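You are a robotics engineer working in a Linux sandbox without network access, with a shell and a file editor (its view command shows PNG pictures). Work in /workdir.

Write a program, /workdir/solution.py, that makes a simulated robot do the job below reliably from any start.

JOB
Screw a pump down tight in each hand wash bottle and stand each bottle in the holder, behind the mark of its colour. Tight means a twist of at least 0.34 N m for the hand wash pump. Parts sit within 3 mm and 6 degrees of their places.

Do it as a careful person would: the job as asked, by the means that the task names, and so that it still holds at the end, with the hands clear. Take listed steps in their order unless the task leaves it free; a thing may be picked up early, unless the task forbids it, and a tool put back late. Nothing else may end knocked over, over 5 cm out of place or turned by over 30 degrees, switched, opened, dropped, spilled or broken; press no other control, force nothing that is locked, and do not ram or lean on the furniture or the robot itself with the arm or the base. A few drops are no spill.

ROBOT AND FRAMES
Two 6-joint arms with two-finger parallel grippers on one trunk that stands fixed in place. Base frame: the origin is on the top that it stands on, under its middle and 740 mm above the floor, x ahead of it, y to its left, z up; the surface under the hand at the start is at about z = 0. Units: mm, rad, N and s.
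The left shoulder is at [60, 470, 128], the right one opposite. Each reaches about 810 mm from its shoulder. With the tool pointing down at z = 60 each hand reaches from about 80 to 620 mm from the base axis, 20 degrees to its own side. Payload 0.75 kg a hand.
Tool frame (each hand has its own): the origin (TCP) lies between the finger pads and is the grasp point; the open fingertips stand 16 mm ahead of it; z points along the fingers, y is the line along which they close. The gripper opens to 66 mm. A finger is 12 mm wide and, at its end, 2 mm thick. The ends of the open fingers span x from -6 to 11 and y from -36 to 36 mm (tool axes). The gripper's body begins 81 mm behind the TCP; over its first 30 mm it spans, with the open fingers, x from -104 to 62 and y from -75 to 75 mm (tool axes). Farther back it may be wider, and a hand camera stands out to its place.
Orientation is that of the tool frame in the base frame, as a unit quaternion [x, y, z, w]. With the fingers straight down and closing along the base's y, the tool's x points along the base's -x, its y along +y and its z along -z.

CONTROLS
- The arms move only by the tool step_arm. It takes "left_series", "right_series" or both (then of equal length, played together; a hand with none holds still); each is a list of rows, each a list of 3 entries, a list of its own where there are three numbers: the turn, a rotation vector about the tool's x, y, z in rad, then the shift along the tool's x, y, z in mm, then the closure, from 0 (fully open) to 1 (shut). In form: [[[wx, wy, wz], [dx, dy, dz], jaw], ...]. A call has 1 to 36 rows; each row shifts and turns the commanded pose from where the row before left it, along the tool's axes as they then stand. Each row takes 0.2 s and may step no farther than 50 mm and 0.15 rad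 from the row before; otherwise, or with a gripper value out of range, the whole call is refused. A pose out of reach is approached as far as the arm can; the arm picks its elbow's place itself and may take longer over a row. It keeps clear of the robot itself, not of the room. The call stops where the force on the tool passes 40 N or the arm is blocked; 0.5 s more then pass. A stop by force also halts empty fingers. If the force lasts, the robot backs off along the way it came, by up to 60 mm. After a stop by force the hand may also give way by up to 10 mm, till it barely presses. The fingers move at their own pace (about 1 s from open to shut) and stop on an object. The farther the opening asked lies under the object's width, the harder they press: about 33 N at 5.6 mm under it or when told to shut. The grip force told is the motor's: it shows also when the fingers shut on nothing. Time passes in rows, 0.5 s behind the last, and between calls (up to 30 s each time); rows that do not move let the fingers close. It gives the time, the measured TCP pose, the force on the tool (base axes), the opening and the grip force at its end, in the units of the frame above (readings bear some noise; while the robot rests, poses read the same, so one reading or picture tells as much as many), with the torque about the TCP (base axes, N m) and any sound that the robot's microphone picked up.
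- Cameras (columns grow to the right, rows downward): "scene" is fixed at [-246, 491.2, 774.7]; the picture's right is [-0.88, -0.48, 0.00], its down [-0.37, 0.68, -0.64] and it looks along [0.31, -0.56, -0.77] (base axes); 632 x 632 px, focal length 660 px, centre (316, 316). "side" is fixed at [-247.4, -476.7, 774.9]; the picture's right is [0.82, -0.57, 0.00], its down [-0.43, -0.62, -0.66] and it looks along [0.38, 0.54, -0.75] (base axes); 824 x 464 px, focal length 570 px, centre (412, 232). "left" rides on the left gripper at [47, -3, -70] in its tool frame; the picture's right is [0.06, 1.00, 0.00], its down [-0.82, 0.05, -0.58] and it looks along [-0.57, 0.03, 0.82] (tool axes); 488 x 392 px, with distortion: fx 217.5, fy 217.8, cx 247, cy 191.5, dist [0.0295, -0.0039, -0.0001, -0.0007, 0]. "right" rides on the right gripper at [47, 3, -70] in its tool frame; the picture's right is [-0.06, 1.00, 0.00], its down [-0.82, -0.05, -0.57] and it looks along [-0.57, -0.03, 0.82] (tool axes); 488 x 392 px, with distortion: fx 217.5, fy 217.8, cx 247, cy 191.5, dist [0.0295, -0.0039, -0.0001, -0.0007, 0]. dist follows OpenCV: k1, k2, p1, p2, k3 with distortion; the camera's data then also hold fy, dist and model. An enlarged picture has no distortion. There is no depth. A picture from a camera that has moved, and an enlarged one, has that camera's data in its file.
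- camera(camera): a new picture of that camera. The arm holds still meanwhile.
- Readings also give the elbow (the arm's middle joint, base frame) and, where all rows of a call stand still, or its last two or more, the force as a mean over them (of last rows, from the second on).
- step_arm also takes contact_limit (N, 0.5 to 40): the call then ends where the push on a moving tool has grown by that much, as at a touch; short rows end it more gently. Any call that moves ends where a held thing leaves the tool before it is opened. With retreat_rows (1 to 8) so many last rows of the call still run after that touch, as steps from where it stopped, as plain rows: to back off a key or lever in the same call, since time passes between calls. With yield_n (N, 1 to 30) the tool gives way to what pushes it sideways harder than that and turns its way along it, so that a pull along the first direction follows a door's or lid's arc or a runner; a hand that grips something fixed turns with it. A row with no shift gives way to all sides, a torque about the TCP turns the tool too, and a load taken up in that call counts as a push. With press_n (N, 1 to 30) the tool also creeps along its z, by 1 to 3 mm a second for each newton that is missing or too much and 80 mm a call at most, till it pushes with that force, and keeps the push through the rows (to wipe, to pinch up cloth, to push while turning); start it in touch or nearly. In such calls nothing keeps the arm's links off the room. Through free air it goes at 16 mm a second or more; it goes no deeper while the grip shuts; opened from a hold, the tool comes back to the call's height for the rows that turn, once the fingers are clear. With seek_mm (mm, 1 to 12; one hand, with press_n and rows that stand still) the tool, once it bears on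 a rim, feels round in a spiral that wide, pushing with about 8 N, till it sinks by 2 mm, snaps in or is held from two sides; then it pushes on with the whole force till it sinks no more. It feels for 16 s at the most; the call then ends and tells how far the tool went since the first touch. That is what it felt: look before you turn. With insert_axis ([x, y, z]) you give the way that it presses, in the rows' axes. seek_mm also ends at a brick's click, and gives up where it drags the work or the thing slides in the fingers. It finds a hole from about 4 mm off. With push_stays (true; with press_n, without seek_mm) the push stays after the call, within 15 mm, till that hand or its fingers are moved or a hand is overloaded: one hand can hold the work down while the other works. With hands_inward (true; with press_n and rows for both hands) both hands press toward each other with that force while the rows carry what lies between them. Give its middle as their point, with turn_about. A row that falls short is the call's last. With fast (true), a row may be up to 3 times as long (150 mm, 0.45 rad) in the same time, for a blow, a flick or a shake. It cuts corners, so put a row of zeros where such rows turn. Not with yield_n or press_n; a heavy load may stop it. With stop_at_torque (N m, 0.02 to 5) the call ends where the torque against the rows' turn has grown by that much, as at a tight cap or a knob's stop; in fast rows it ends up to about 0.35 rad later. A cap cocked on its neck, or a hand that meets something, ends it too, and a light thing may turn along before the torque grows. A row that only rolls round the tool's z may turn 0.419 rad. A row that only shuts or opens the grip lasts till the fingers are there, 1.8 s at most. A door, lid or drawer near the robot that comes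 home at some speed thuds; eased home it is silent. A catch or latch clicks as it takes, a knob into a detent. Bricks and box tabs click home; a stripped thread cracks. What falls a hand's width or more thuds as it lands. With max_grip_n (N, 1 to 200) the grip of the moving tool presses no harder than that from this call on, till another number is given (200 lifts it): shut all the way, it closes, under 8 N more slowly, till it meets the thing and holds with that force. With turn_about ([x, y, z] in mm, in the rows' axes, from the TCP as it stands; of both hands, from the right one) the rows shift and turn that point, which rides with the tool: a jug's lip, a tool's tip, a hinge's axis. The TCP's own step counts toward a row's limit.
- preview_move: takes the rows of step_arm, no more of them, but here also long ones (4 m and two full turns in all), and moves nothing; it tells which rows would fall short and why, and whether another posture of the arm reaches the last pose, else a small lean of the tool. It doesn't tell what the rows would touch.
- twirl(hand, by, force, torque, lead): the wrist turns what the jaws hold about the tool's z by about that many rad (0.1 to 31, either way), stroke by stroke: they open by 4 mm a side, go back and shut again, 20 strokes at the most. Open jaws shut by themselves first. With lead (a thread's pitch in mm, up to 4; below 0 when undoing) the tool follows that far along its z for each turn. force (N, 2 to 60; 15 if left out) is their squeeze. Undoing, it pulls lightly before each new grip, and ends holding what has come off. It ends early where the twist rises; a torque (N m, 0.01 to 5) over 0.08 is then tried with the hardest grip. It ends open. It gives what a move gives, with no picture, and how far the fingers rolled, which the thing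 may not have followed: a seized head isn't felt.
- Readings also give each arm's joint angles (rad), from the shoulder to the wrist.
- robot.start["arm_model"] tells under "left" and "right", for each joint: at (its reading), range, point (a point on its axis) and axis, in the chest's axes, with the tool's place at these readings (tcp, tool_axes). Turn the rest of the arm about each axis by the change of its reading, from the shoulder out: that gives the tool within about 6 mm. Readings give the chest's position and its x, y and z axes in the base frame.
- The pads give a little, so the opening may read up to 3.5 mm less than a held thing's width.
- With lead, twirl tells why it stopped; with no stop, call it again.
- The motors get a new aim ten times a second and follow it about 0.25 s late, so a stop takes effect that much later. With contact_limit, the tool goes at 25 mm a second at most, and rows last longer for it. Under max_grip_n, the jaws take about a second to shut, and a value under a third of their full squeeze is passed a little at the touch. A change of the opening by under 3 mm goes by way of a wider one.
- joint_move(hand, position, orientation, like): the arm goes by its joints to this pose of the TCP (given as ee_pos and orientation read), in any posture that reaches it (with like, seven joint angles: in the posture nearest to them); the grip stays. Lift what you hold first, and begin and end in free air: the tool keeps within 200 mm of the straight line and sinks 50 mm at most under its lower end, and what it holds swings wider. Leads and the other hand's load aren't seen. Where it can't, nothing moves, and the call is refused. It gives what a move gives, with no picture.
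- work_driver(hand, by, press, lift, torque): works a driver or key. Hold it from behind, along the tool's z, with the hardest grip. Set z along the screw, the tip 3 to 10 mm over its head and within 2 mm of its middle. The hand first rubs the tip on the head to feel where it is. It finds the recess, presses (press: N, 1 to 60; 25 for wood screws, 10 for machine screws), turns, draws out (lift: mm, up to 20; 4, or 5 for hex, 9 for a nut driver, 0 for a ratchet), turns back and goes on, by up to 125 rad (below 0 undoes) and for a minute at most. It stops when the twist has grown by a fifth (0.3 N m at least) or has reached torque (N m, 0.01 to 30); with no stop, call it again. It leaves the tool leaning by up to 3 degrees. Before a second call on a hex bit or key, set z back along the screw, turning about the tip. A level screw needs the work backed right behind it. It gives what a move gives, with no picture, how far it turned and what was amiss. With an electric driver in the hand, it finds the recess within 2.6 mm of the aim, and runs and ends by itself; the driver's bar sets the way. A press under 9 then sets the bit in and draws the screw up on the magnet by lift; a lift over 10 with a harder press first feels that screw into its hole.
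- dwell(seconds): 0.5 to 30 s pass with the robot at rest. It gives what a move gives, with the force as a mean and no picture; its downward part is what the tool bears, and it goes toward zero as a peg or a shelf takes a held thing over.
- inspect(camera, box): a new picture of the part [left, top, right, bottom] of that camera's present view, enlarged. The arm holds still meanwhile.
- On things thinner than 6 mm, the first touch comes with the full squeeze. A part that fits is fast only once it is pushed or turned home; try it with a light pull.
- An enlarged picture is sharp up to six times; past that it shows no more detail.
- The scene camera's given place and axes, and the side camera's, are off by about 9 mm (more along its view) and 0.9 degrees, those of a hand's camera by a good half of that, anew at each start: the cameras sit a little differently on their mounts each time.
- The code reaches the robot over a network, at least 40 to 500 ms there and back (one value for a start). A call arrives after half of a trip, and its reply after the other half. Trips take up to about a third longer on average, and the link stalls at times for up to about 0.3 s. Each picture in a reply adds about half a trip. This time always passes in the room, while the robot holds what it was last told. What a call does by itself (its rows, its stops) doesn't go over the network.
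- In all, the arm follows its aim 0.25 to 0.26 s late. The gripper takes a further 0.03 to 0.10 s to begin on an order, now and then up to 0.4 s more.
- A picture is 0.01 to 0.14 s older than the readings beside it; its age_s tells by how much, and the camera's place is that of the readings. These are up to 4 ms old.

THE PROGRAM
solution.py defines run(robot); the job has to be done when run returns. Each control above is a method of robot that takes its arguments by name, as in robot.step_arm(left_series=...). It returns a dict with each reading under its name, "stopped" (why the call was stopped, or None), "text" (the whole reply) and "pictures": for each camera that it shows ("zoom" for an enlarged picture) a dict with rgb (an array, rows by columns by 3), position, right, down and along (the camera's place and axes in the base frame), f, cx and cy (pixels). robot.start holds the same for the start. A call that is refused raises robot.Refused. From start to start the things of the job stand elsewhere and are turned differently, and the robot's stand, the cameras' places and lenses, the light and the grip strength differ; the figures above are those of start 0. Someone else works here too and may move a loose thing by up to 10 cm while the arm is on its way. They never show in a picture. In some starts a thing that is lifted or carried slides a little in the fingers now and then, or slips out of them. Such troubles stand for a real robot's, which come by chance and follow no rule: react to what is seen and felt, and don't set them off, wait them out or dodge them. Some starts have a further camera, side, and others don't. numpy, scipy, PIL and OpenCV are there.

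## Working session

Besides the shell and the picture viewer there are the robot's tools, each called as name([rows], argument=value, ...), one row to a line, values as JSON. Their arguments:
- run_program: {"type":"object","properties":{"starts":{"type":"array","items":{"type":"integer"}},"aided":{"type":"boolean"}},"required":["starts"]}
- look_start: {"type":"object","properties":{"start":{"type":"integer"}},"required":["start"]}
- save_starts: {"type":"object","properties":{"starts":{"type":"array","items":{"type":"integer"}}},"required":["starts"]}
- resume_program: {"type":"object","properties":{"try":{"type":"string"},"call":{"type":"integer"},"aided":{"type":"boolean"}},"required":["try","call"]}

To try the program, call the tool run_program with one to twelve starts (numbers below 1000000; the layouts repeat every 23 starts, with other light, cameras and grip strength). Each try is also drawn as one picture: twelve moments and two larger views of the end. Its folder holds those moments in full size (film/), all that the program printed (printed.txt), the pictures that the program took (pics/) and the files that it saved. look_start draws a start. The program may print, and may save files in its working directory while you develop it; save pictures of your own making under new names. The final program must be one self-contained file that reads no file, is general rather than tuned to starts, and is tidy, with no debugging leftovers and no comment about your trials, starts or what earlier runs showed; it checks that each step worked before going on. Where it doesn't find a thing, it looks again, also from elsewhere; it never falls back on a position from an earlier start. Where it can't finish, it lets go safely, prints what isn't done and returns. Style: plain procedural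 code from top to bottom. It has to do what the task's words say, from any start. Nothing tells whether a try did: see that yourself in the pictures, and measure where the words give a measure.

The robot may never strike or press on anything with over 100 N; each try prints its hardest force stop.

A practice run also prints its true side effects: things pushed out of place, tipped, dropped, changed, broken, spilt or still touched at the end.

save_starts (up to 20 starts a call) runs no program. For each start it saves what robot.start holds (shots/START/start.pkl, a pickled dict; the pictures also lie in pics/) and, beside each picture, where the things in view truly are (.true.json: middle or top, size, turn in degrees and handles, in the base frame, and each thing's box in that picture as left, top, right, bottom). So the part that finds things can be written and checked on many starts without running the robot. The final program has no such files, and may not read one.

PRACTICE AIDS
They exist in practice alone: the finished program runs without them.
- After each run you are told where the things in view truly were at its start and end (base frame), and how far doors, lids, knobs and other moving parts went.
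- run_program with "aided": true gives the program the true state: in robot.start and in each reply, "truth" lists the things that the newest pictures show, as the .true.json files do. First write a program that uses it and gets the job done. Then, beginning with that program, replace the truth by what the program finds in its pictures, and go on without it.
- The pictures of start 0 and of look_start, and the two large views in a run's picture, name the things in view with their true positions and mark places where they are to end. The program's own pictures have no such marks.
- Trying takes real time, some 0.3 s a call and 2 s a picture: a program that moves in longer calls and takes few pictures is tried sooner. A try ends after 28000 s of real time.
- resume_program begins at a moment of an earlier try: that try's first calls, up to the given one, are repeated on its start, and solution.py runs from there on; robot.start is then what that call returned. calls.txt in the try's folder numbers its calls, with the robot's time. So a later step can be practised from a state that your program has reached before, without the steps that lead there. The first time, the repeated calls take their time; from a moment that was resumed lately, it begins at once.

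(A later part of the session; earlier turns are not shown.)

```bash
cd /workdir; cat src/80_work.py
```

```text
# ---------------------------------------------------------------- taking, carrying and setting down

# How high things are carried over the table, and over the holder.
LOW_CARRY, HIGH_CARRY = 18.0, 41.0


def sight(hand, name):
    """Looks closely at a thing from where the hand is. Notes its place and returns the view."""
    T = S["things"][name]
    view = picture(hand, corners(name, T, 15))
    found = max((match(view, name, T, share=0.4, widest=widest) for widest in (16, 4)),
                key=lambda result: result[1] if result else 0)
    log("sight", hand, name, found and (found[0][:3, 3], found[0][:3, 3] - T[:3, 3], found[1], found[2]))
    if found and found[1] > 0.65:
        S["things"][name] = found[0]
    elif not (found and np.linalg.norm((found[0] - T)[:3, 3]) < 3 or recheck(picture(hand), [name])):
        raise Trouble(f"the {name} is not where it was")
    return view


def grasp(hand, name, grip, thickness):
    """Slides the open hand to a grip and closes it."""
    if slide(hand, grip, 6, within=1.0):
        raise Trouble(f"the {hand} hand met something on its way to the {name}")
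    log("at grip", untwist(inv(grip) @ tool(hand)))
    if abs(set_jaws(hand, 0) - thickness) > 4:
        raise Trouble(f"the {name} is not in the {hand} hand")
    S[hand]["held width"] = width(hand)
    log("gripped", untwist(inv(grip) @ tool(hand)), *ft(hand))


def holding(hand):
    """Whether the fingers are still as far apart as when they gripped."""
    return S[hand]["jaw"] == 1 and width(hand) > 0.7 * S[hand]["held width"] - 0.5


def take(hand, name, grip_at, opening, thickness):
    """Closes a hand on a thing. grip_at gives the tool's pose from the thing's."""
    def before(distance):
        return backed(grip_at(S["things"][name]), distance)

    def check_room():
        if grip_leeway(hand, [before(0)], (name, "table"), opening)[0] < -4:
            raise Trouble(f"the {hand} hand has no room at the {name}")

    if abs(width(hand) - opening) > 3:
        set_jaws(hand, opening)
    check_room()
    way = np.vstack(route(hand, [angles(hand), ik(hand, before(70))[0]], 22))
    for q in way[chain(hand, way)[0][:, 2, 3] > 180][-1:]:
        travel(hand, q)
    watch()
    for _ in range(3):
        check_room()
        travel(hand, ik(hand, before(70))[0])
        sight(hand, name)
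        if np.linalg.norm((before(70) - tool(hand))[:3, 3]) < 14:
            break
    check_room()
    slide(hand, before(32), within=2.0)
    sight(hand, name)
    if np.linalg.norm((before(32) - tool(hand))[:3, 3]) > 9:
        raise Trouble(f"the {name} has moved under the hand")
    grasp(hand, name, before(0), thickness)


def pick(hand, name, grip):
    """Takes hold of a thing in order to carry it, at a grip given in the thing's frame."""
    take(hand, name, lambda T: T @ grip, *jaws_for(name, grip))
    T = S["things"][name]
    S[hand].update(load={name: inv(tool(hand)) @ T}, home=at_rest(name, T), laden=kind(name) == "bottle")


def in_hand(hand, name):
    """Checks that a thing is still held, and measures how it lies. Returns the grip in its frame."""
    if not holding(hand):
        raise Trouble(f"the {name} has slipped out of the hand")
    T = where(name)
    view = picture(hand, corners(name, T, 12))
    found = held_fit(view, name, T, tool(hand))
    log("in hand", name, untwist(inv(tool(hand)) @ found[0] @ inv(T) @ tool(hand)) * [57, 57, 57, 1, 1, 1], found[0][:3, 3], found[1], found[2], *ft(hand))
    if found[1] < 0.55:
        raise Trouble(f"the {name} does not lie in the hand as it should")
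    S[hand]["load"][name] = inv(tool(hand)) @ found[0]
    return inv(S[hand]["load"][name])


def bring(hand, name, T, speed=5, within=None):
    """Takes a held thing along a straight line to a pose."""
    if slide(hand, T @ inv(S[hand]["load"][name]), speed, within):
        raise Trouble(f"the {hand} arm was stopped while it held the {name}")


def release(hand, distance=70):
    """Opens a hand and draws it back along its fingers, as far as the arm reaches."""
    for name in S[hand]["load"]:
        S["things"][name] = at_rest(name, where(name))
    opening = OPEN if S[hand]["steadies"] else max(AJAR, width(hand))
    S[hand].update(load={}, laden=False, steadies=None)
    set_jaws(hand, opening)
    Q = line(hand, tool(hand), backed(tool(hand), distance))
    Q = Q[np.logical_and.accumulate(slack(hand, Q) > least_slack(hand))]
    if len(Q) > 1:
        follow(hand, paced(hand, Q, 10))


def carry(hand, name, goal, height):
    """Lifts a held thing and takes it, level, to above a pose."""
    start = at_rest(name, where(name))
    start[2, 3] = at_rest(name, flat(*TABLE[0]) @ start)[2, 3]
    bring(hand, name, moved(start, height * UP))
    grip = in_hand(hand, name)
    if np.linalg.norm((where(name) - moved(start, height * UP))[:3, 3]) > 3:
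        bring(hand, name, moved(start, height * UP))
    run_legs(hand, level_route(hand, grip, start, goal, height), 16)
    in_hand(hand, name)


def set_down(hand, name, goal, within=2.0):
    """Lowers a held thing to a pose in which it rests, and lets go."""
    bring(hand, name, moved(goal, 3 * UP), within=within)
    S[hand]["laden"] = False
    bring(hand, name, moved(goal, -1.0 * UP), 2)
    log("down", (where(name) - goal)[:3, 3], *ft(hand))
    release(hand)
    sight(hand, name)


def lower_into_pocket(hand, bottle):
    """Stands a bottle that hangs over the holder in its pocket."""
    for attempt in range(7):
        if not recheck(picture(hand), ["holder"]):
            watch()
        in_hand(hand, bottle)
        goal = pocket(bottle)
        if np.linalg.norm((goal - where(bottle))[:2, 3]) > 12:
            raise Trouble("the holder has moved")
        aim = moved(goal, 1.8 * (attempt > 1) * heading(2.4 * attempt))
        bring(hand, bottle, moved(aim, (HOLDER_TOP + 4 - POCKET_FLOOR) * UP), 3, within=0.8)
        log("over", (where(bottle) - goal)[:3, 3], *ft(hand))
        bring(hand, bottle, moved(aim, (HOLDER_TOP - 7 - POCKET_FLOOR) * UP), 2)
        log("into", (where(bottle) - goal)[:3, 3], *ft(hand))
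        in_hand(hand, bottle)
        if where(bottle)[2, 3] < HOLDER_TOP - 3.5:
            return set_down(hand, bottle, moved(levelled(where(bottle)), POCKET_FLOOR * UP), None)
        bring(hand, bottle, moved(goal, (HIGH_CARRY - 4 - POCKET_FLOOR) * UP))
    raise Trouble(f"the {bottle} does not go into its pocket")


def shift(name, goals, heights, end=set_down):
    """Carries a thing to one of some poses, as low as it can, if need be by way of a stopover."""
    for hand in HANDS:
        if S[hand]["jaw"] < 1 and tool(hand)[2, 3] < 150:
            park(hand)
    for stopover in (True, False):
        for height in heights:
            last = plan = plan_carry(name, goals, height)
            if not plan and stopover and kind(name) == "bottle":
                plan = plan_stopover(name, goals, height)
            if plan:
                break
        else:
            raise Trouble(f"no hand can carry the {name} to its place")
        hand, grip, goal = plan
        log("SHIFT", name, hand, goal[:3, 3], height, bool(last), grip)
        park(OTHER[hand])
        pick(hand, name, grip)
        carry(hand, name, goal, height)
        if last:
            return end(hand, name, goal)
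        set_down(hand, name, goal)


# ---------------------------------------------------------------- fitting a pump

# The twist that counts as tight, and the wrist's own friction that shows in its reading.
TIGHT, WRIST_FRICTION = 0.34, 0.06
PITCH = 3.2


def steady(hand, bottle, azimuth):
    """Grips a standing bottle from the side, and holds it down lightly so that the arm cannot creep up with it."""
    take(hand, bottle, lambda T: side_grip(T[:3, 3], azimuth), OPEN, 55.5)
    S[hand].update(steadies=bottle, drag=np.zeros(6))
    slide(hand, moved(tool(hand), -1.5 * UP))
    log("pressed", tool(hand)[:3, 3], *ft(hand))


def sink(hand, pump, T):
    """Lowers a held pump gently to a pose. Returns whether it got there upright."""
    slide(hand, T @ inv(S[hand]["load"][pump]), 5, contact_limit=15)
    in_hand(hand, pump)
    off = (where(pump) - T)[:3, 3]
    return np.linalg.norm(off) < 7 and off[2] < 4 and lean(where(pump)) < 0.12


def circle(hand, T, radius):
    """Takes the tool once round a pose, level, at that distance."""
    follow(hand, ik(hand, [moved(T, radius * heading(angle)) for angle in np.arange(0, 7.5, 0.45)]))


def seat(hand, pump, T):
    """Gets the collar of a pump that is at T over the neck, circling on the rim if it rests there."""
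    bring(hand, pump, T, 3, within=0.8)
    aim = moved(T, (ON_RIM - 3.5 - T[2, 3]) * UP) @ inv(S[hand]["load"][pump])
    slide(hand, aim, 3)
    for radius in (1.5, 2.5, 3.5, 4.5, 3.0, None):
        in_hand(hand, pump)
        here = where(pump)
        if here[2, 3] < ON_RIM - 2:
            bring(hand, pump, moved(here, (ON_NECK - here[2, 3]) * UP), 2)
            return True
        if not radius or lean(here) > 0.12:
            return False
        log("circle", radius)
        circle(hand, aim, radius)


def insert(hand, pump, bottle):
    """Takes a lying pump and lowers it into a steadied bottle till its collar rests on the neck."""
    pick(hand, pump, fitting_grip(hand, pump)[0])
    bring(hand, pump, moved(where(pump), -35 * tool(hand)[:3, 2]))
    grip = in_hand(hand, pump)
    room = insertion_leeway(hand, S["things"][bottle][:3, 3], grip, (bottle, pump))
    best = (np.minimum(room, 25) + 0.2 * (np.roll(room, 1) + np.roll(room, -1)).clip(0, 40)).argmax()
    if room[best] < 4:
        raise Trouble(f"the {hand} hand has no room over the {bottle}")

    def over(height):
        """The pump's pose at a height; higher up it is the bent tube's end that is amid the neck."""
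        T = flat(*S["things"][bottle][:2, 3], CIRCLE[best], height)
        return moved(T, -3 * (height > 170) * T[:3, 0])

    travel(hand, ik(hand, over(ABOVE_NECK) @ grip)[0], 30)
    for _ in range(3):
        in_hand(hand, pump)
        sight_neck(hand, bottle)
        bring(hand, pump, over(ABOVE_NECK - 10), within=1.5)
        if all(sink(hand, pump, over(height)) for height in (198, 150)) and seat(hand, pump, over(ON_RIM + 5)):
            S["collar"][bottle] = ON_NECK
            S["things"][bottle] = levelled(where(pump))
            S[hand]["load"] = {}
            S["pumps"].remove(pump)
            del S["things"][pump]
            return release(hand, 45)
        bring(hand, pump, moved(where(pump), (ABOVE_NECK - where(pump)[2, 3]) * UP))
        in_hand(hand, pump)
        bring(hand, pump, over(ABOVE_NECK))
    raise Trouble(f"the {pump} does not go into the {bottle}")


def sight_neck(hand, bottle):
    """Measures a steadied bottle's place past the pump that hangs over it."""
    T = S["things"][bottle]
    view, neck = picture(hand, corners(bottle, T, 10)), bottle.replace("bottle", "neck")
    fits = [fit(view, neck, moved(T, [x, y, 0]), [0.005, 0.005, 0, 4, 4, 1], (2, 1.5, 1.2), own=[bottle])
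            for x in (-3, 0, 3) for y in (-3, 0, 3)]
    found = max(fits, key=lambda result: result[1] - 0.03 * np.linalg.norm((result[0] - T)[:2, 3]))
    log("neck", found[0][:3, 3] - T[:3, 3], found[1], found[2])
    if found[1] > 0.75 and found[2] > 40:
        S["things"][bottle] = levelled(found[0])


def sight_collar(hand, bottle):
    """Measures the pump in a bottle: notes its height and its nozzle's way, and returns its lean."""
    T = note_collar(sight(hand, bottle), bottle, S["collar"][bottle])
    if T is None:
        raise Trouble(f"the pump does not sit in the {bottle} as it should")
    return lean(T)


def twist_felt(hand):
    """The torque against the hand's clockwise roll, as the wrist's motor reads it."""
    axis = Rotation.from_quat(S["now"][hand + "_orientation"]).as_matrix()[:, 2]
    return -np.dot(S["now"][hand + "_torque"], axis)


def take_collar(hand, bottle, way):
    """Grips a pump's collar from above, with the wrist wound back for a stroke that way (1 is clockwise)."""
    def wound(turn):
        roll = way * SENSE[hand] * ik(hand, standing_grip(bottle, S["things"][bottle], turn))[0, 5]
        return roll if roll > 0.05 - ROLL else np.inf

    for _ in range(2):
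        turn = min((0, np.pi), key=wound)
        travel(hand, ik(hand, backed(standing_grip(bottle, S["things"][bottle], turn), 48))[0], margin=10)
        sight_collar(hand, bottle)
        grip = standing_grip(bottle, S["things"][bottle], turn)
        if abs(ik(hand, grip)[0, 5] - angles(hand)[5]) < 0.4:
            break
    grasp(hand, "collar", grip, COLLAR)


def ease_off_rim(hand):
    """Circles a gripped collar that rests on the neck's rim, so that it drops over the neck."""
    aim = moved(tool(hand), -3.5 * UP)
    for radius in (1.5, 2.5, 3.5, 4.5):
        circle(hand, aim, radius)
    release(hand, 48)


def stroke(hand, bottle, way, readings):
    """Rolls the gripped pump till the wrist is at its end, the pump is tight or the fingers slip.

    Adds each twist felt to readings, and returns whether the fingers slipped.
    """
    start, T = tool(hand), S["things"][bottle]
    first = ik(hand, start)[0, 5]
    rolled, rise, peak, slipped, span = 0.0, 0.0, 0.0, False, ROLL - way * SENSE[hand] * first
    while rolled < span - 0.01 and not slipped:
        firm = way > 0 and len(readings) > 0 and readings[-1] > idle_twist(readings) + 0.09
        angle = min(0.07 if firm else 0.25 if len(readings) > 20 else 0.35, span - rolled)
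        rolled, rise = rolled + angle, rise + angle if firm else 0.0
        Q = ik(hand, moved(start, -way * (0.8 + PITCH * (rolled - rise) / (2 * np.pi)) * UP)).repeat(3, 0)
        Q[:, 5] = first + way * SENSE[hand] * (rolled - angle * np.array([2, 1, 0]) / 3)
        if follow(hand, Q) or not holding(hand):
            raise Trouble(f"the {hand} hand lost its hold on the pump")
        readings.append(twist_felt(hand))
        log("roll", rolled, rise, readings[-1], (tool(hand) - start)[:3, 3], *ft(hand), "|", *ft(OTHER[hand])[:4])
        peak = max(peak, readings[-1])
        if peak > tight_reading(readings) + 0.1:
            break
        fading = peak > max(tight_reading(readings), readings[-1] + 0.13)
        slipped = fading or rise > 0.8 or width(hand) < S[hand]["held width"] - 1.5
    S["things"][bottle] = T @ flat(0, 0, -way * rolled)
    S["collar"][bottle] -= way * PITCH * (rolled - rise) / (2 * np.pi)
    release(hand, 48)
    return slipped


def idle_twist(readings):
    """What the wrist reads while the pump runs freely on its thread."""
    return np.clip(np.median(readings), 0.08, 0.2)


def tight_reading(readings):
    """What the wrist reads at the least twist that counts as tight."""
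    return TIGHT + max(WRIST_FRICTION, idle_twist(readings) - 0.06)


def screw(hand, bottle):
    """Turns the pump in a steadied bottle, stroke by stroke, till it is down and tight."""
    readings, slips = [], 0
    for _ in range(12):
        take_collar(hand, bottle, 1)
        if S["collar"][bottle] > ON_RIM - 2.5:
            ease_off_rim(hand)
            continue
        slips += stroke(hand, bottle, 1, readings)
        peak, least = max(readings), tight_reading(readings)
        if peak < least + 0.1 - 0.02 * min(slips, 4):
            continue
        if sight_collar(hand, bottle) < 0.06 and S["collar"][bottle] < ON_NECK - 2.8:
            log("TIGHT", bottle, peak, least, S["collar"][bottle])
            return S["tight"].add(bottle)
        for _ in range(2):
            take_collar(hand, bottle, -1)
            stroke(hand, bottle, -1, [])
        readings, slips = [], 0
    raise Trouble(f"the pump in the {bottle} does not get tight")


def next_pump(bottle):
    """The free pump for a bottle, such that both bottles have short ways to their pumps."""
    others = [other for other in BOTTLES if other != bottle and other not in S["collar"]]

    def apart(a, b):
        return np.sum((S["things"][a] - S["things"][b])[:2, 3] ** 2)

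    return min(S["pumps"], key=lambda pump: apart(bottle, pump) - sum(apart(other, pump) for other in others))


def fit_pump(bottle):
    """Brings a bottle to where both hands can work on it, and screws a pump into it."""
    pump = None if bottle in S["collar"] else next_pump(bottle)
    top = near_hand(S["things"][pump or bottle][:3, 3])
    for _ in range(3):
        handy = not pump or fitting_grip(top, pump, (bottle, "arm"))[1] > 12
        station = next(stations(bottle, pump, top), None) if handy else None
        if station or not pump:
            break
        shift(pump, clearing_spots(bottle, pump, top), [LOW_CARRY, HIGH_CARRY])
    if not station:
        raise Trouble(f"there is no place to work on the {bottle}")
    place, azimuth = station
    log("STATION", bottle, pump, top, place, azimuth)
    if np.linalg.norm(place[:2] - S["things"][bottle][:2, 3]) > 1:
        shift(bottle, [flat(*place[:2], yaw) for yaw in sorted(CIRCLE, key=abs)], [LOW_CARRY, HIGH_CARRY])
    park(top)
    steady(OTHER[top], bottle, azimuth)
    mark("steadied " + bottle)
    if pump:
        insert(top, pump, bottle)
    screw(top, bottle)
    park(top)
    release(OTHER[top])
    park(OTHER[top])
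    mark("fitted " + bottle)
```

```bash
cd /workdir; cat src/10_head.py src/55_find.py src/90_main.py; cat l1.py; cat ed.py sum.sh show.sh
```

```text
"""Screws a pump into each hand wash bottle and stands each bottle in the holder.

Lengths are in mm and angles in rad. A pose is a 4 x 4 matrix in the base frame.
"""
from contextlib import contextmanager
from itertools import islice

import cv2
import numpy as np
from scipy.optimize import least_squares
from scipy.sparse.csgraph import dijkstra
from scipy.spatial.distance import cdist
from scipy.spatial.transform import Rotation

HANDS = ("left", "right")
OTHER = {"left": "right", "right": "left"}
COLOURS = ("blue", "purple")
UP = np.array([0.0, 0.0, 1.0])

# What the program knows: the robot, its last readings, each arm's state and the things found.
S = {}


class Trouble(Exception):
    """A step did not work; the message says which."""


# ---------------------------------------------------------------- geometry

def unit(v):
    return np.asarray(v, float) / np.linalg.norm(v)


def rot(v):
    return cv2.Rodrigues(np.asarray(v, float))[0]


def pose(R, p):
    T = np.eye(4)
    T[:3, :3], T[:3, 3] = R, p
    return T


def inv(T):
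    return pose(T[:3, :3].T, -T[:3, :3].T @ T[:3, 3])


def apply(T, P):
    return np.asarray(P, float) @ T[:3, :3].T + T[:3, 3]


def twist(v):
    """The pose that turns by the rotation vector v[:3] and shifts by v[3:]."""
    return pose(rot(v[:3]), v[3:])


def untwist(T):
    return np.r_[Rotation.from_matrix(T[:3, :3]).as_rotvec(), T[:3, 3]]


def frame(p, z, x):
    """The pose at p with its z along z and its x as near to x as may be."""
    z = unit(z)
    x = unit(np.asarray(x, float) - z * np.dot(x, z))
    return pose(np.c_[x, np.cross(z, x), z], p)


def flat(x, y, yaw=0.0, z=0.0):
    return pose(rot([0, 0, yaw]), [x, y, z])


def moved(T, shift):
    return pose(T[:3, :3], T[:3, 3] + shift)


def heading(angle):
    return np.array([np.cos(angle), np.sin(angle), 0.0])


def bearing(v):
    return np.arctan2(v[1], v[0])


def levelled(T):
    return flat(T[0, 3], T[1, 3], bearing(T[:3, 0]))


def lean(T):
    return np.arccos(np.clip(T[2, 2], -1, 1))


# ---------------------------------------------------------------- finding things

# For each kind of thing: the height of its plan view, the plan's cell, the step in yaw, how far
# (turns, then shifts) it may be from a rough find, and the share of its outline
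# that has to show.
SEARCH = {
    "holder": (27.5, 4.0, 0.1, [0.02, 0.02, 0.1, 20, 20, 2], 0.6),
    "leaflet": (8.0, 4.0, 0.05, [0.02, 0.02, 0.1, 25, 25, 3], 0.7),
    "bottle": (60.0, 3.0, 7.0, [0.005, 0.005, 0, 20, 20, 0.7], 0.55),
    "pump": (15.0, 3.0, 0.1, [0.015, 0.015, 0.15, 10, 10, 1.5], 0.55),
}
TABLE = np.array([[-85.0, -560.0], [600.0, 560.0]])


def resting(name):
    """The poses in which a thing rests on the table, but for its place and yaw."""
    if kind(name) != "pump":
        return [np.eye(4)]
    return [frame([0, 0, 15.8], [-1, 0, 0], [0, side * np.cos(0.32), -np.sin(0.32)]) for side in (-1, 1)]


def pocket(bottle):
    """The pose in which a bottle is to end: in its pocket, with the nozzle as the leaflet shows it."""
    return levelled(S["things"]["holder"]) @ flat(*POCKETS[bottle.split()[0]], 0, POCKET_FLOOR)


def at_rest(name, T):
    """The pose nearest to T in which a thing rests on the table, or a finished bottle in or on the holder."""
    if name in S["tight"] and "holder" in S["things"]:
        place = apply(inv(S["things"]["holder"]), T[:3, 3])[:2]
        if cdist([place], list(POCKETS.values())).min() < 20:
            return moved(levelled(T), POCKET_FLOOR * UP)
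        if (np.abs(place) < HOLDER_HALF[:2]).all():
            return moved(levelled(T), HOLDER_TOP * UP)
    if kind(name) != "pump":
        return levelled(T)
    poses = [flat(T[0, 3], T[1, 3], bearing(-T[:3, 2])) @ rest for rest in resting(name)]
    return max(poses, key=lambda rest: rest[:3, 0] @ T[:3, 0])


def stencil(name, T, cell):
    """Weights that add up to a thing's contrast against its surroundings, as seen from above."""
    if name == "leaflet":
        parts = [oblong(0, -85, 210, 11, 0)]
    else:
        parts = shape(name)[0][0]
    half = int(max(np.linalg.norm(apply(T, P)[:, :2], axis=1).max() for P in parts) / cell) + 8
    inside = np.zeros((2 * half + 1,) * 2, np.uint8)
    for P in parts:
        hull = cv2.convexHull((16 * (apply(T, P)[:, :2] / cell + half)).astype(np.int32))
        cv2.fillConvexPoly(inside, hull, 1, shift=4)
    away = cv2.distanceTransform(1 - inside, cv2.DIST_L2, 3)
    outside = (away > 1.2) & (away < 6)
    if name == "leaflet":
        x, y = (np.indices(inside.shape)[::-1] - half) * cell
        outside &= x * T[0, 1] + y * T[1, 1] < -78
    return (inside / inside.sum() - outside / outside.sum()).astype(np.float32)


def rough_finds(view, name, near, radius):
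    """The poses, best first, at which a plan view of the table looks most like the thing."""
    level, cell, yaw_step = SEARCH[kind(name)][:3]
    rim = radius + (260 if name == "leaflet" else 130)
    low, high = np.maximum(TABLE[0], near - rim), np.minimum(TABLE[1], near + rim)
    x, y = np.meshgrid(*(np.arange(a, b, cell) for a, b in zip(low, high)))
    P = np.dstack([x, y, np.full(x.shape, level)])
    coarse = P[1::4, 1::4]
    seen = visible(view, coarse.reshape(-1, 3), list(S["things"])).reshape(coarse.shape[:2])
    if name != "leaflet" and "leaflet" in S["things"]:
        seen &= ~behind_leaflet(view, coarse)
    seen = cv2.resize(seen.astype(np.uint8), x.shape[::-1], interpolation=cv2.INTER_NEAREST) > 0
    if seen.sum() < 100:
        return []
    uv, cue = pixels(view, P), shape(name)[0][1]
    plan, light = sample(view[cue], uv), sample(view["light"], uv)
    if cue in COLOURS:
        plan = plan / (light + 15)
        plan = (plan - np.median(plan[seen])) / 0.3
    else:
        plan = np.log((plan + 10) / (np.percentile(plan[seen], 30) + 10)) / (1.5 if cue == "white" else 1.1)
    plan = np.where(seen, np.clip(plan, 0, 1), 0.3).astype(np.float32)
    poses = [flat(0, 0, yaw) @ rest for rest in resting(name) for yaw in np.arange(0, 2 * np.pi, yaw_step)]
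    if name == "leaflet":
        poses = [T for T in poses if T[0, 1] > 0.5]
    best, which = np.full(x.shape, -1.0), np.zeros(x.shape, int)
    for k, T in enumerate(poses):
        score = cv2.filter2D(plan, -1, stencil(name, T, cell), borderType=cv2.BORDER_REPLICATE)
        which[score > best] = k
        best = np.maximum(best, score)
    best[np.hypot(x - near[0], y - near[1]) > radius] = -1
    finds, least = [], max(0.2, 0.55 * best.max())
    while len(finds) < 4 and best.max() > least:
        at = np.unravel_index(best.argmax(), best.shape)
        finds.append(moved(poses[which[at]], [x[at], y[at], 0]))
        best[np.hypot(x - x[at], y - y[at]) < 25] = -1
    if name == "holder":
        finds = [T @ flat(0, 0, yaw) for T in finds for yaw in (0, np.pi)]
    if name in S["tight"]:
        rays = [(view["eye"] - T)[:3, 3] - level * UP for T in finds]
        finds += [moved(T, HOLDER_TOP * ray / ray[2]) for T, ray in zip(finds, rays)]
    return finds


def behind_leaflet(view, P):
    """Which points the leaflet covers in a view."""
    face = apply(S["things"]["leaflet"], shape("leaflet")[0][0][0])
    hull = cv2.convexHull(pixels(view, face).astype(np.float32))[:, 0]
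    sides, to = np.roll(hull, -1, 0) - hull, pixels(view, P)[..., None, :] - hull
    return (sides[:, 0] * to[..., 1] - sides[:, 1] * to[..., 0] > 0).all(-1)


def nozzle_found(view, T, height):
    """A bottle's pose, turned to where a view shows the bright nozzle of a pump that high, if plainly elsewhere."""
    poses, scores = [T @ flat(0, 0, turn) for turn in np.arange(-1, 62) * 0.1], []
    for turned in poses:
        P = apply(turned, [[x, 0, height + 27] for x in range(22, 42, 3)])
        across = 10 * unit(np.cross(turned[:3, 0], P[0] - view["eye"][:3, 3]))
        on, *beside = sample(view["white"], pixels(view, np.array([P, P + across, P - across])))
        scores.append(np.mean(on - np.max(beside, 0)) + 0.5 * on.min())
    return T if max(scores[:3]) > 0.7 * max(scores) else poses[np.argmax(scores)]


def match(view, name, T, spread=None, share=None, widest=16):
    """Fits a thing that should be about at T. Returns what fit does, or None if it is not there."""
    *_, usual, least = SEARCH[kind(name)]
    reaches = (7, 5, 3, 2, 1.5) if kind(name) == "pump" else (16, 11, 7, 4, 2.5, 1.5)
    spread = np.array(usual if spread is None else spread, float)
    result = fit(view, name, at_rest(name, T), spread, [reach for reach in reaches if reach <= widest])
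    if kind(name) == "pump" and result[1] < 0.9:
        rolled_over = fit(view, name, at_rest(name, result[0] @ flat(0, 0, np.pi)), spread, reaches[1:])
        result = rolled_over if rolled_over[1] > result[1] + 0.08 else result
    if name in S["collar"] and view["f"] > np.linalg.norm((view["eye"] - T)[:3, 3]):
        spread[2] = 0.2
        result = fit(view, name, at_rest(name, nozzle_found(view, result[0], S["collar"][name])), spread, reaches[2:])
    twins = [other for other in S["things"] if other != name and kind(other) == kind(name) == "pump"]
    apart = all(ball_gap(placed(result[0], name), placed(where(twin), twin)) > -4 for twin in twins)
    enough = result[2] > 0.45 * len(outline_points(view, name, result[0]))
    return result if result[1] > (share or least) and enough and apart else None


def find(view, name, near=(200.0, 0.0), radius=700.0, spread=None):
    """Looks for a thing on the table in one view. Returns what fit does, or None."""
    best = None
    for T in rough_finds(view, name, np.array(near[:2]), radius):
        result = match(view, name, T, spread)
        if result and (best is None or result[1] * result[2] > 1.05 * best[1] * best[2]):
            best = result
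        if best and best[1] > (0.93 if name == "holder" else 0.8):
            break
    return best


# ---------------------------------------------------------------- the job

def begin(robot):
    """Sets up the state, and draws both hands up and back from the things."""
    S.update(robot=robot, now=robot.start, lens=robot.start["pictures"], random=np.random.default_rng(0),
             things={}, pumps=list(PUMPS), collar={}, tight=set(), aligned=[], floor=120.0,
             setbacks=0, failures=(Trouble, robot.Refused, ValueError))
    S["fixed"] = {camera: given_eye(data) for camera, data in S["lens"].items() if camera not in HANDS}
    for hand in HANDS:
        S[hand] = dict(jaw=0.0, drag=np.zeros(6), load={}, laden=False, steadies=None, barred=[])
        set_errors(hand, np.zeros(18))
        S[hand]["command"] = rest_command(hand)
    for hand in HANDS:
        T = tool(hand)
        goal = SHOULDER[hand] + 270 * heading(bearing(T[:3, 3] - SHOULDER[hand])) + 212 * UP
        follow(hand, paced(hand, line(hand, T, pose(T[:3, :3], goal)), 36))


def standing_right(bottle):
    """Whether a bottle, as last seen, stands in its pocket."""
    if bottle not in S["tight"] or not {bottle, "holder"} <= set(S["things"]):
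        return False
    return np.linalg.norm((S["things"][bottle] - pocket(bottle))[:2, 3]) < 8


def put_back(hand, name):
    """Returns a held thing to where it was taken from."""
    home = S[hand]["home"]
    if kind(name) == "bottle":
        carry(hand, name, home, HIGH_CARRY if where(name)[2, 3] > LOW_CARRY + 5 or name in S["tight"] else LOW_CARRY)
    elif where(name)[2, 3] > 100:
        bring(hand, name, moved(where(name), max(ABOVE_NECK - where(name)[2, 3], 0) * UP))
        travel(hand, ik(hand, moved(home, 25 * UP) @ inv(S[hand]["load"][name]))[0], 30)
    else:
        carry(hand, name, home, max(where(name)[2, 3] - home[2, 3], LOW_CARRY))
    set_down(hand, name, home)


def let_go():
    """Sets down what the hands hold, frees them and takes them up; the steadying hand goes last."""
    S["floor"] = 0.0
    for hand in sorted(HANDS, key=lambda hand: S[hand]["steadies"] is not None):
        for free in (put_back_load, open_up, park):
            try:
                free(hand)
            except S["failures"] as trouble:
                print("While letting go:", trouble)


def put_back_load(hand):
    for name in list(S[hand]["load"]):
        if holding(hand):
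            put_back(hand, name)


def open_up(hand):
    if S[hand]["jaw"] == 1 or S[hand]["load"] or tool(hand)[2, 3] < 150:
        release(hand, 50)


def work():
    """Does all that is still to be done; raises Trouble where a step fails."""
    if "measured" not in S:
        for hand in HANDS:
            park(hand)
        S["floor"] = 120.0
        sweep(["leaflet", "holder"])
        calibrate()
        S["measured"] = True
    survey()
    for camera in S["fixed"]:
        if camera not in S["aligned"]:
            align(camera)
    mark("surveyed")
    order = BOTTLES[::-1] if S["setbacks"] % 2 else BOTTLES
    for bottle in order:
        if bottle not in S["tight"]:
            fit_pump(bottle)
    for bottle in sorted(order, key=lambda bottle: S["things"][bottle][2, 3] < POCKET_FLOOR / 2):
        if not standing_right(bottle):
            shift(bottle, [pocket(bottle)], [HIGH_CARRY], lambda hand, name, _: lower_into_pocket(hand, name))
            mark("stood " + bottle)
    survey()
    if not all(standing_right(bottle) for bottle in BOTTLES):
        raise Trouble("a bottle is not in its pocket")


def run(robot):
    begin(robot)
    while S["setbacks"] < 8:
        try:
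            work()
            print("Both pumps are tight and both bottles stand in the holder.")
            return
        except S["failures"] as trouble:
            print("Trouble:", trouble)
            S["setbacks"] += 1
            let_go()
    for bottle in BOTTLES:
        if bottle not in S["tight"]:
            print(f"Not done: the {bottle} has no tight pump.")
        if not standing_right(bottle):
            print(f"Not done: the {bottle} is not in the holder.")
from rp import *
ims=[]
for c in (5,6,7,10):
    v=load('043_start46009',c); im=v['rgb'][...,::-1].copy()
    for j,T in enumerate(rough_finds(v,'leaflet',np.array([200.,0]),700)):
        r=fit(v,'leaflet',at_rest('leaflet',T),np.array(SEARCH['leaflet'][3],float),(16, 11, 7, 4, 2.5, 1.5))
        print(c,T[:2,3],'%.0f'%np.degrees(bearing(T[:3,0])),'->',r[0][:3,3],'%.0f'%np.degrees(bearing(r[0][:3,0])),'%.2f'%r[1],r[2],len(outline_points(v,'leaflet',r[0])))
        if j==0:
            for u in pixels(v,outline_points(v,'leaflet',T)): cv2.circle(im,tuple(np.clip(u,-1e4,1e4).astype(int).tolist()),1,(255,0,255),-1)
            im=draw(v,'leaflet',r[0],im)
    ims.append(cv2.resize(im,None,fx=480/im.shape[0],fy=480/im.shape[0]))
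cv2.imwrite('v/p.png',np.hstack(ims[:3]))
def sub(f,a,b,n=1):
    f='/workdir/src/'+f if not f.startswith('/') else f
    s=open(f).read(); assert a in s,(f,a); assert n==0 or s.count(a)==1,('multi',f,a); open(f,'w').write(s.replace(a,b))
#!/bin/bash
for d in runs/$1_*; do echo "== $d"; grep -E "Trouble|MOVED|STOP|TIGHT|TEXT${2:+|$2}" $d/log.txt | cut -c1-190 | awk '!(/TEXT/ && n++>2)'; grep -E "While|Not done|Error" $d/printed.txt; done
#!/bin/bash
grep -v -E "refind|cal (left|right)" runs/$1/log.txt | cut -c1-${2:-170}
```

```bash
cd /workdir; cat src/50_see.py; cat src/60_cal.py
```

```text
# ---------------------------------------------------------------- pictures

def given_eye(data):
    return frame(data["position"], data["along"], data["right"])


def eye(camera):
    """Where a camera truly is now."""
    return tool(camera) @ S[camera]["mount"] if camera in HANDS else S["fixed"][camera]


def pixels(view, P):
    C = apply(inv(view["eye"]), P)
    xy = C[..., :2] / np.maximum(C[..., 2:], 1.0)
    if "dist" in view:
        r2 = np.minimum((xy ** 2).sum(-1, keepdims=True), 4)
        xy = xy * (1 + view["dist"][0] * r2 + view["dist"][1] * r2 ** 2)
    return xy * [view["f"], view.get("fy", view["f"])] + [view["cx"] - 0.5, view["cy"] - 0.5]


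def blank_view(camera, at=None):
    """A view without a picture: the camera as it stands, or with its arm at those joint angles."""
    view = dict(S["lens"][camera], camera=camera, eye=eye(camera))
    mast = [(-160 * t, 0, 90 + 470 * t, 25) for t in np.arange(0, 1.3, 0.05)]
    blockers = [mast, [(0, 0, 30, 50), (0, 0, 70, 50)]]
    for hand in HANDS:
        q = angles(hand) if at is None or hand != camera else at
        P, radii = arm_balls(hand, q, width(hand), loaded=False)
        blockers.append(np.c_[P[0], radii + 1.5][:2 * len(FINGER) if hand == camera else None])
        elbow = chain(hand, q)[1][0]
        blockers.append([(*SHOULDER[hand] + t * (elbow - SHOULDER[hand]), 40) for t in (0, 0.12, 0.25, 0.37)])
        blockers.append([(*SHOULDER[hand][:2], 40, 70)])
        if hand == camera:
            view.update(angles=q - S[hand]["offset"], eye=fk(hand, q) @ S[hand]["mount"])
    view["blockers"] = np.vstack(blockers)
    return view


def developed(view, data):
    """The view with a picture's lens data and with the cues that the things show in."""
    view = {key: view[key] for key in ("camera", "eye", "angles", "blockers") if key in view}
    view.update({key: data[key] for key in ("rgb", "f", "fy", "cx", "cy", "dist") if key in data})
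    r, g, b = cv2.split(cv2.GaussianBlur(data["rgb"].astype(np.float32), (0, 0), 0.8))
    white = 1.7 * np.minimum(np.minimum(r, g), b) - 0.7 * np.maximum(np.maximum(r, g), b)
    view.update(light=(r + g + b) / 3, white=np.maximum(white, 0), blue=(g + b) / 2 - r, purple=(r + b) / 2 - g)
    return view


def picture(camera, points=None):
    """A new view; with points, enlarged to the part that holds them."""
    view = blank_view(camera)
    if points is not None:
        size = np.array(view["rgb"].shape[1::-1])
        uv = np.clip(pixels(view, points), 0, size)
        half = np.clip((uv.max(0) - uv.min(0)) / 2, size.min() / 12, size / 2)
        centre = np.clip((uv.max(0) + uv.min(0)) / 2, half, size - half)
        box = np.r_[centre - half, centre + half].round().astype(int).tolist()
        return developed(view, S["robot"].inspect(camera=camera, box=box)["pictures"]["zoom"])
    return developed(view, S["robot"].camera(camera=camera)["pictures"][camera])


def visible(view, P, own=()):
    """Which points lie in the picture and are hidden by nothing but the things named in own."""
    uv, size = pixels(view, P), view["rgb"].shape[1::-1]
    seen = (uv > 3).all(1) & (uv < np.subtract(size, 4)).all(1)
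    balls = np.vstack([view["blockers"]] + [placed(where(name), name) for name in S["things"]
                                            if kind(name) in BALLS and name not in own])
    origin = view["eye"][:3, 3]
    length = np.linalg.norm(P - origin, axis=1, keepdims=True)
    to_balls = balls[:, :3] - origin
    along = (P - origin) / length @ to_balls.T
    off2 = (to_balls ** 2).sum(1) - along ** 2
    seen &= ~((off2 < balls[:, 3] ** 2) & (along > 0) & (along < length + 2)).any(1)
    return seen & ((P - origin) @ view["eye"][:3, 2] > 10)


def sample(image, uv):
    uv = uv.astype(np.float32)
    return cv2.remap(image, uv[..., 0], uv[..., 1], cv2.INTER_LINEAR, borderMode=cv2.BORDER_REPLICATE)


# ---------------------------------------------------------------- the things' shapes

# How far from an outline edges are sought, round by round.
REACHES = (16, 12, 9, 7, 5, 3, 2, 1.5, 1.2)


def rings(*profile):
    """Points on level circles, each given as (radius, z) or (radius, z, x, y)."""
    a = np.arange(40) * np.pi / 20
    return np.vstack([np.c_[x + r * np.cos(a), y + r * np.sin(a), np.full(40, z)]
                      for r, z, x, y in (np.r_[ring, 0, 0][:4] for ring in profile)])


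def pipe(a, b, radius):
    axis = np.subtract(b, a)
    return apply(frame(a, axis, [0, 1, 0]), rings((radius, 0), (radius, np.linalg.norm(axis))))


def oblong(x, y, half_x, half_y, z):
    return np.array([[x + i * half_x, y + j * half_y, z] for i in (-1, 1) for j in (-1, 1)], float)


POCKETS = {"blue": np.array([-47.5, 5.85]), "purple": np.array([47.5, 5.85])}
POCKET_FLOOR, HOLDER_TOP = 7.0, 28.0
PUMP_COLLAR = [
    rings((16, -8.6), (16, 6.1), (14.8, 7.3)),
    rings((9.6, 7), (9.6, 10.5)),
    rings((7.7, 10), (7.7, 15.3)),
    rings((6.8, 15), (6.8, 24)),
]
PUMP_HEAD = [
    rings((6.8, 21.4), (12, 24.1), (12, 27.5), (11, 28.5)),
    np.array([[x, side * y, z] for x, y in ((2.4, 9.8), (39.5, 3.3), (42.8, 1.7))
              for side in (-1, 1) for z in (26.1, 28.3)]),
    pipe([6, 0, 23.1], [38.7, 0, 23.1], 2.4),
    pipe([38.2, 0, 23.6], [41.1, 0, 18.8], 2.2),
]
PUMP_TOP = PUMP_COLLAR + PUMP_HEAD
PUMP_TUBE = [
    rings((6.2, -8), (6.2, -29), (3.3, -35.3)),
    rings((3.3, -33), (3.3, -40.4)),
    rings((2.3, -41), (2.3, -61, 0.6, 0)),
    rings((2.3, -61, 0.6, 0), (2.3, -81, 2, 0)),
    rings((2.3, -81, 2, 0), (2.3, -99.5, 4, 0)),
]
BOTTLE_PARTS = [
    rings((29.3, 30.1), (29.3, 63.4)),
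    rings((28.1, 63.4), (28.1, 72), (26.4, 78), (25.5, 84), (22.3, 89), (15.5, 93), (13, 94.9)),
    rings((12.6, 96), (12.6, 111.4)),
]


def shape(name):
    """A thing as groups of convex parts. A group's outline is an edge in its cue, of that sign (0: of either)."""
    if name == "holder":
        groups = [([oblong(0, 0, 94.75, 49.8, 27.5)], "light", 1)]
        for colour, (x, y) in POCKETS.items():
            groups += [([oblong(x, -37, 19.9, 5.4, 28.0)], colour, 1), ([rings((30.4, 26.5, x, y))], "light", -1)]
        return groups
    if name == "leaflet":
        return [([np.r_[oblong(0, -97, 210, 0, 2), oblong(0, 63, 210, 0, 265)]], "white", 1)]
    if kind(name) == "neck":
        return [(BOTTLE_PARTS, name.split()[0], 1), ([rings((10.6, 111.4))], name.split()[0], -1)]
    if name == "pump from above":
        return [(PUMP_COLLAR + PUMP_TUBE, "white", 0), ([rings((15.7, 6.6))], "white", 1), (PUMP_HEAD, "white", 1)]
    if kind(name) != "bottle":
        return [(PUMP_TOP if name == "pump top" else PUMP_TOP + PUMP_TUBE, "white", 1)]
    if name in S["collar"]:
        return [(BOTTLE_PARTS[:2], name.split()[0], 1), ([P + S["collar"][name] * UP for P in PUMP_TOP], "white", 1)]
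    return [(BOTTLE_PARTS, name.split()[0], 1)]


def corners(name, T, margin):
    """Points round a thing, that far out from it."""
    P = apply(T, np.vstack([part for parts, _, _ in shape(name) for part in parts]))
    return np.vstack([P + margin * side * axis for axis in np.eye(3) for side in (-1, 1)])


def rim(view, T, P, spacing):
    """Points along a convex part's outline in a view, their normals, and the half-planes round it."""
    uv = pixels(view, apply(T, P))
    a = cv2.convexHull(uv.astype(np.float32), returnPoints=False).ravel()
    b = np.roll(a, -1)
    d, depth = uv[b] - uv[a], apply(inv(view["eye"]) @ T, P[a])[:, 2]
    along = np.r_[0, np.cumsum(np.linalg.norm(d, axis=1) * np.abs(depth) / view["f"] + 1e-6)]
    count = int(np.clip(along[-1] / spacing, 6, 120))
    s = (np.arange(count) + 0.5) * along[-1] / count
    i = np.searchsorted(along, s) - 1
    out = np.c_[d[:, 1], -d[:, 0]] / (np.linalg.norm(d, axis=1, keepdims=True) + 1e-9)
    points = P[a[i]] + (P[b[i]] - P[a[i]]) * ((s - along[i]) / np.diff(along)[i])[:, None]
    return points, out[i], (out, (out * uv[a]).sum(1))


def outline(view, name, T, spacing=2.0):
    """Each group's outline in a view: points, outward normals, cue and sign. Later groups lie in front."""
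    groups, hulls = [], []
    for parts, cue, sign in shape(name)[::-1]:
        points, normals, own = zip(*(rim(view, T, P, spacing) for P in parts))
        owner = len(hulls) + np.repeat(np.arange(len(parts)), [len(P) for P in points])
        points, normals, hulls = np.vstack(points), np.vstack(normals), hulls + list(own)
        beside = pixels(view, apply(T, points)) + 2 * normals
        keep = np.all([(owner == k) | ((beside @ out.T - limit).max(1) > 0)
                       for k, (out, limit) in enumerate(hulls)], 0)
        groups.append((points[keep], normals[keep], cue, sign))
    return groups


def outline_points(view, name, T, spacing=2.0):
    return apply(T, np.vstack([group[0] for group in outline(view, name, T, spacing)]))


def edges(view, name, T, reach, own=()):
    """The edges within reach (mm) of a thing's outline: model points, normals, pixels, weights, scale."""
    found = []
    for X, n, cue, sign in outline(view, name, T):
        seen = visible(view, apply(T, X), (name, *own))
        if not seen.any():
            continue
        X, n = X[seen], n[seen]
        uv = pixels(view, apply(T, X))
        scale = view["f"] / apply(inv(view["eye"]) @ T, X)[:, 2]
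        window = np.maximum(reach * scale, 2.0)
        stride, s = np.maximum(window / 10, 0.5), np.arange(-14, 15)
        profile = sample(view[cue], uv[:, None] + n[:, None] * np.outer(stride, s)[..., None])
        drop = cv2.filter2D(profile, -1, np.array([[1, 1.2, 0.8, 0, -0.8, -1.2, -1]]) / 3)[:, 3:-3]
        drop = sign * drop if sign else np.maximum(drop, -0.6 * drop)
        a, b, c, s = drop[:, :-2], drop[:, 1:-1], drop[:, 2:], s[4:-4]
        peaks = b * (b >= np.maximum(a, c)) * np.exp(-0.5 * np.outer(stride / window, s) ** 2)
        best = np.arange(len(X)), peaks.argmax(1)
        offset = (s[best[1]] + np.clip(0.5 * (a - c) / np.minimum(a - 2 * b + c, -1e-6), -1, 1)[best]) * stride
        least = 1.0 if cue in COLOURS else 2.0 if sign < 0 else 4.0
        weight = np.clip(peaks[best] / least / 2 - 0.5, 0, 1)
        found.append(np.c_[X, n, uv + n * offset[:, None], weight, scale])
    return np.vstack(found) if found else np.zeros((0, 9))


def fit(view, name, start, spread, reaches, pivot=None, own=()):
    """Turns and shifts a thing in the pivot's frame, by about spread, till its outline lies on edges.

    Returns the pose, the share of the visible outline that was found, the number of points in
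    view and the information matrix.
    """
    if pivot is None:
        pivot = pose(np.eye(3), start[:3, 3])

    def nudged(d):
        return pivot @ twist(d) @ inv(pivot) @ start

    def misses(d):
        return ((pixels(view, apply(nudged(d), E[:, :3])) - E[:, 5:7]) * E[:, 3:5]).sum(1)

    d = np.zeros(6)
    for reach in reaches:
        E = edges(view, name, nudged(d), reach, own)
        if len(E) < 12:
            return start, 0.0, len(E), None
        prior, scale = len(E) / 25 / np.maximum(spread, 1e-6) ** 2, E[:, 8]
        J = np.array([(misses(d + h) - misses(d)) / h.sum() for h in np.diag([1e-4] * 3 + [1e-2] * 3)]).T
        for _ in range(4):
            r = misses(d)
            w = E[:, 7] / (1 + (r / np.maximum(reach * scale / 3, 0.6)) ** 2) / np.maximum(scale / 2, 1) ** 2
            A = J.T @ (J * w[:, None])
            d = d - np.linalg.solve(A + np.diag(prior), J.T @ (w * r) + prior * d)
    near = np.abs(misses(d)) < np.maximum(1.1 * scale, 1.0)
    return nudged(d), (near * E[:, 7]).mean(), len(E), A


def best_fit(view, name, start, spread, pivot=None, own=(), widths=(2, 5, 16)):
    """The best of fits that reach ever farther from the start. A farther one has to be plainly better."""
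    best = None
    for widest in widths:
        reaches = [reach for reach in REACHES if reach <= widest]
        result = fit(view, name, start, np.multiply(spread, max(widest / 6, 1)), reaches, pivot, own)
        if best is None or result[1] > best[1] + 0.1:
            best = result
        if best[1] > 0.9:
            break
    return best


def separate_points(view, name, T, own):
    """How many points of a thing's outline show in a view, with those that lie on one another counted once."""
    P = outline_points(view, name, T)
    C = apply(inv(view["eye"]), P[visible(view, P, own)])
    rays = C[:, :2] / C[:, 2:]
    return (1 / (cdist(rays, rays) * C[:, 2:] < 1.4).sum(1)).sum()


def held_fit(view, name, T, grip):
    """Fits a thing that was at T in the fingers of a tool at grip. It may have slid or swung between them."""
    pump, pads, upright = kind(name) == "pump", apply(grip, [0, 0, 6]), T[2, 2] > 0.9
    head_on = upright or unit(apply(inv(T), view["eye"][:3, 3]))[2] > 0.85
    model = "pump from above" if pump and head_on else name

    def possible(now):
        """Its axis still runs between the pads, it has not slid far, and a lying pump has not swung up."""
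        x, y, z = apply(inv(now), pads)
        risen = not upright and now[2, 3] > T[2, 3] + 10
        return np.hypot(x, y) < 11 and abs(z - apply(inv(T), pads)[2]) < 18 and not risen

    spread = np.array([0.04, 0.1, 0.08, 2.5, 1, 3.5])
    guesses = [(0, 0, 2), (0, 0, 5), (0, 0, 12), (0, -16 * UP, 5)]
    guesses += [(0, far * grip[:3, [0, 2]] @ heading(a)[:2], 3) for far in (5, 10) for a in np.arange(8) * np.pi / 4]
    guesses += [(side * swing, 0, 5) for swing in (0.08, 0.16, 0.3, 0.5, 0.7) for side in (-1, 1)]
    best, top, centre, hinge = None, -np.inf, T, pose(grip[:3, :3], pads)
    for _ in range(3):
        for swing, slid, widest in guesses:
            start = moved(hinge @ twist([0, swing, 0, 0, 0, 0]) @ inv(hinge) @ centre, slid)
            reaches = [reach for reach in REACHES if reach <= widest]
            found = fit(view, model, start, spread * max(widest / 6, 1), reaches, grip, [name])
            merit = (found[1] - 0.4) * separate_points(view, model, found[0], [name]) * (1 if best else 1.15)
            if not best or merit > top and possible(found[0]):
                best, top = found, merit
        change, centre = untwist(inv(centre) @ best[0]), best[0]
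        if np.abs(change / ([0.05] * 3 + [2] * 3)).max() < 1:
            break
        if pump:
            hinge = pose(grip[:3, :3], apply(centre, [0, 0, 26]))
    return best


# ---------------------------------------------------------------- learning where the hands truly are

# Where each hand's camera is meant to sit in the tool's frame.
MOUNT = {"left": frame([47.25, -2.9, -70.5], [-0.5744, 0.035, 0.8178], [0.0606, 0.9982, 0]),
         "right": frame([47.25, 2.9, -70.5], [-0.5744, -0.035, 0.8178], [-0.0606, 0.9982, 0])}
# How far an arm may be off: its joints' zeros, its camera's mount and its foot.
ARM_SPREAD = np.r_[0.02, 0.012, 0.012, 0.05, 0.015, 0.05, [0.01] * 3, [6.0] * 3, [0.008] * 3, [2.0] * 3]


def set_errors(hand, v):
    foot = flat(*SHOULDER[hand][:2])
    S[hand].update(errors=v.copy(), offset=v[:6].copy(), mount=MOUNT[hand] @ twist(v[6:12]),
                   base=foot @ twist(v[12:]) @ inv(foot))


def sighting(view, T, information, era):
    """The holder as a hand saw it. era counts how often the holder had been moved by then."""
    floor = np.diag([0.001] * 3 + [0.25] * 3) ** 2
    turned = np.kron(np.eye(2), T[:3, :3])
    doubt = 0.15 * turned.T @ np.linalg.inv(information + 1e-3 * np.eye(6)) @ turned + floor
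    return dict(hand=view["camera"], angles=view["angles"], seen=inv(view["eye"]) @ T, era=era,
                weights=np.linalg.cholesky(np.linalg.inv(doubt)).T)


def solve_arms(sightings):
    """Finds both arms' errors and the holder's place together. Returns each sighting's misfit."""
    hands, Q, seen, eras, weights = (np.array([s[key] for s in sightings])
                                     for key in ("hand", "angles", "seen", "era", "weights"))
    spread = np.r_[ARM_SPREAD, ARM_SPREAD, [1, 300, 300] * (eras.max() + 1)]
    holder = levelled(S["things"]["holder"])

    def misses(v):
        eyes = np.zeros_like(seen)
        for hand, errors in zip(HANDS, v[:36].reshape(2, 18)):
            set_errors(hand, errors)
            eyes[hands == hand] = chain(hand, Q[hands == hand] + errors[:6])[0] @ S[hand]["mount"]
        places = np.array([holder @ flat(x, y, yaw) for yaw, x, y in v[36:].reshape(-1, 3)])
        D = np.linalg.inv(eyes @ seen) @ places[eras]
        d = np.c_[Rotation.from_matrix(D[:, :3, :3]).as_rotvec(), D[:, :3, 3]]
        return np.r_[np.einsum("nij,nj->ni", weights, d).ravel(), v / spread]

    v = np.r_[S["left"]["errors"], S["right"]["errors"], np.zeros(len(spread) - 36)]
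    for loss, steps in (("linear", 3), ("cauchy", 8)):
        v = least_squares(misses, v, x_scale=spread, loss=loss, f_scale=2.5, max_nfev=steps, method="dogbox").x
    misfit = np.sqrt((misses(v)[:6 * len(sightings)].reshape(-1, 6) ** 2).mean(1))
    S["things"]["holder"] = holder @ flat(v[-2], v[-1], v[-3])
    return misfit
```

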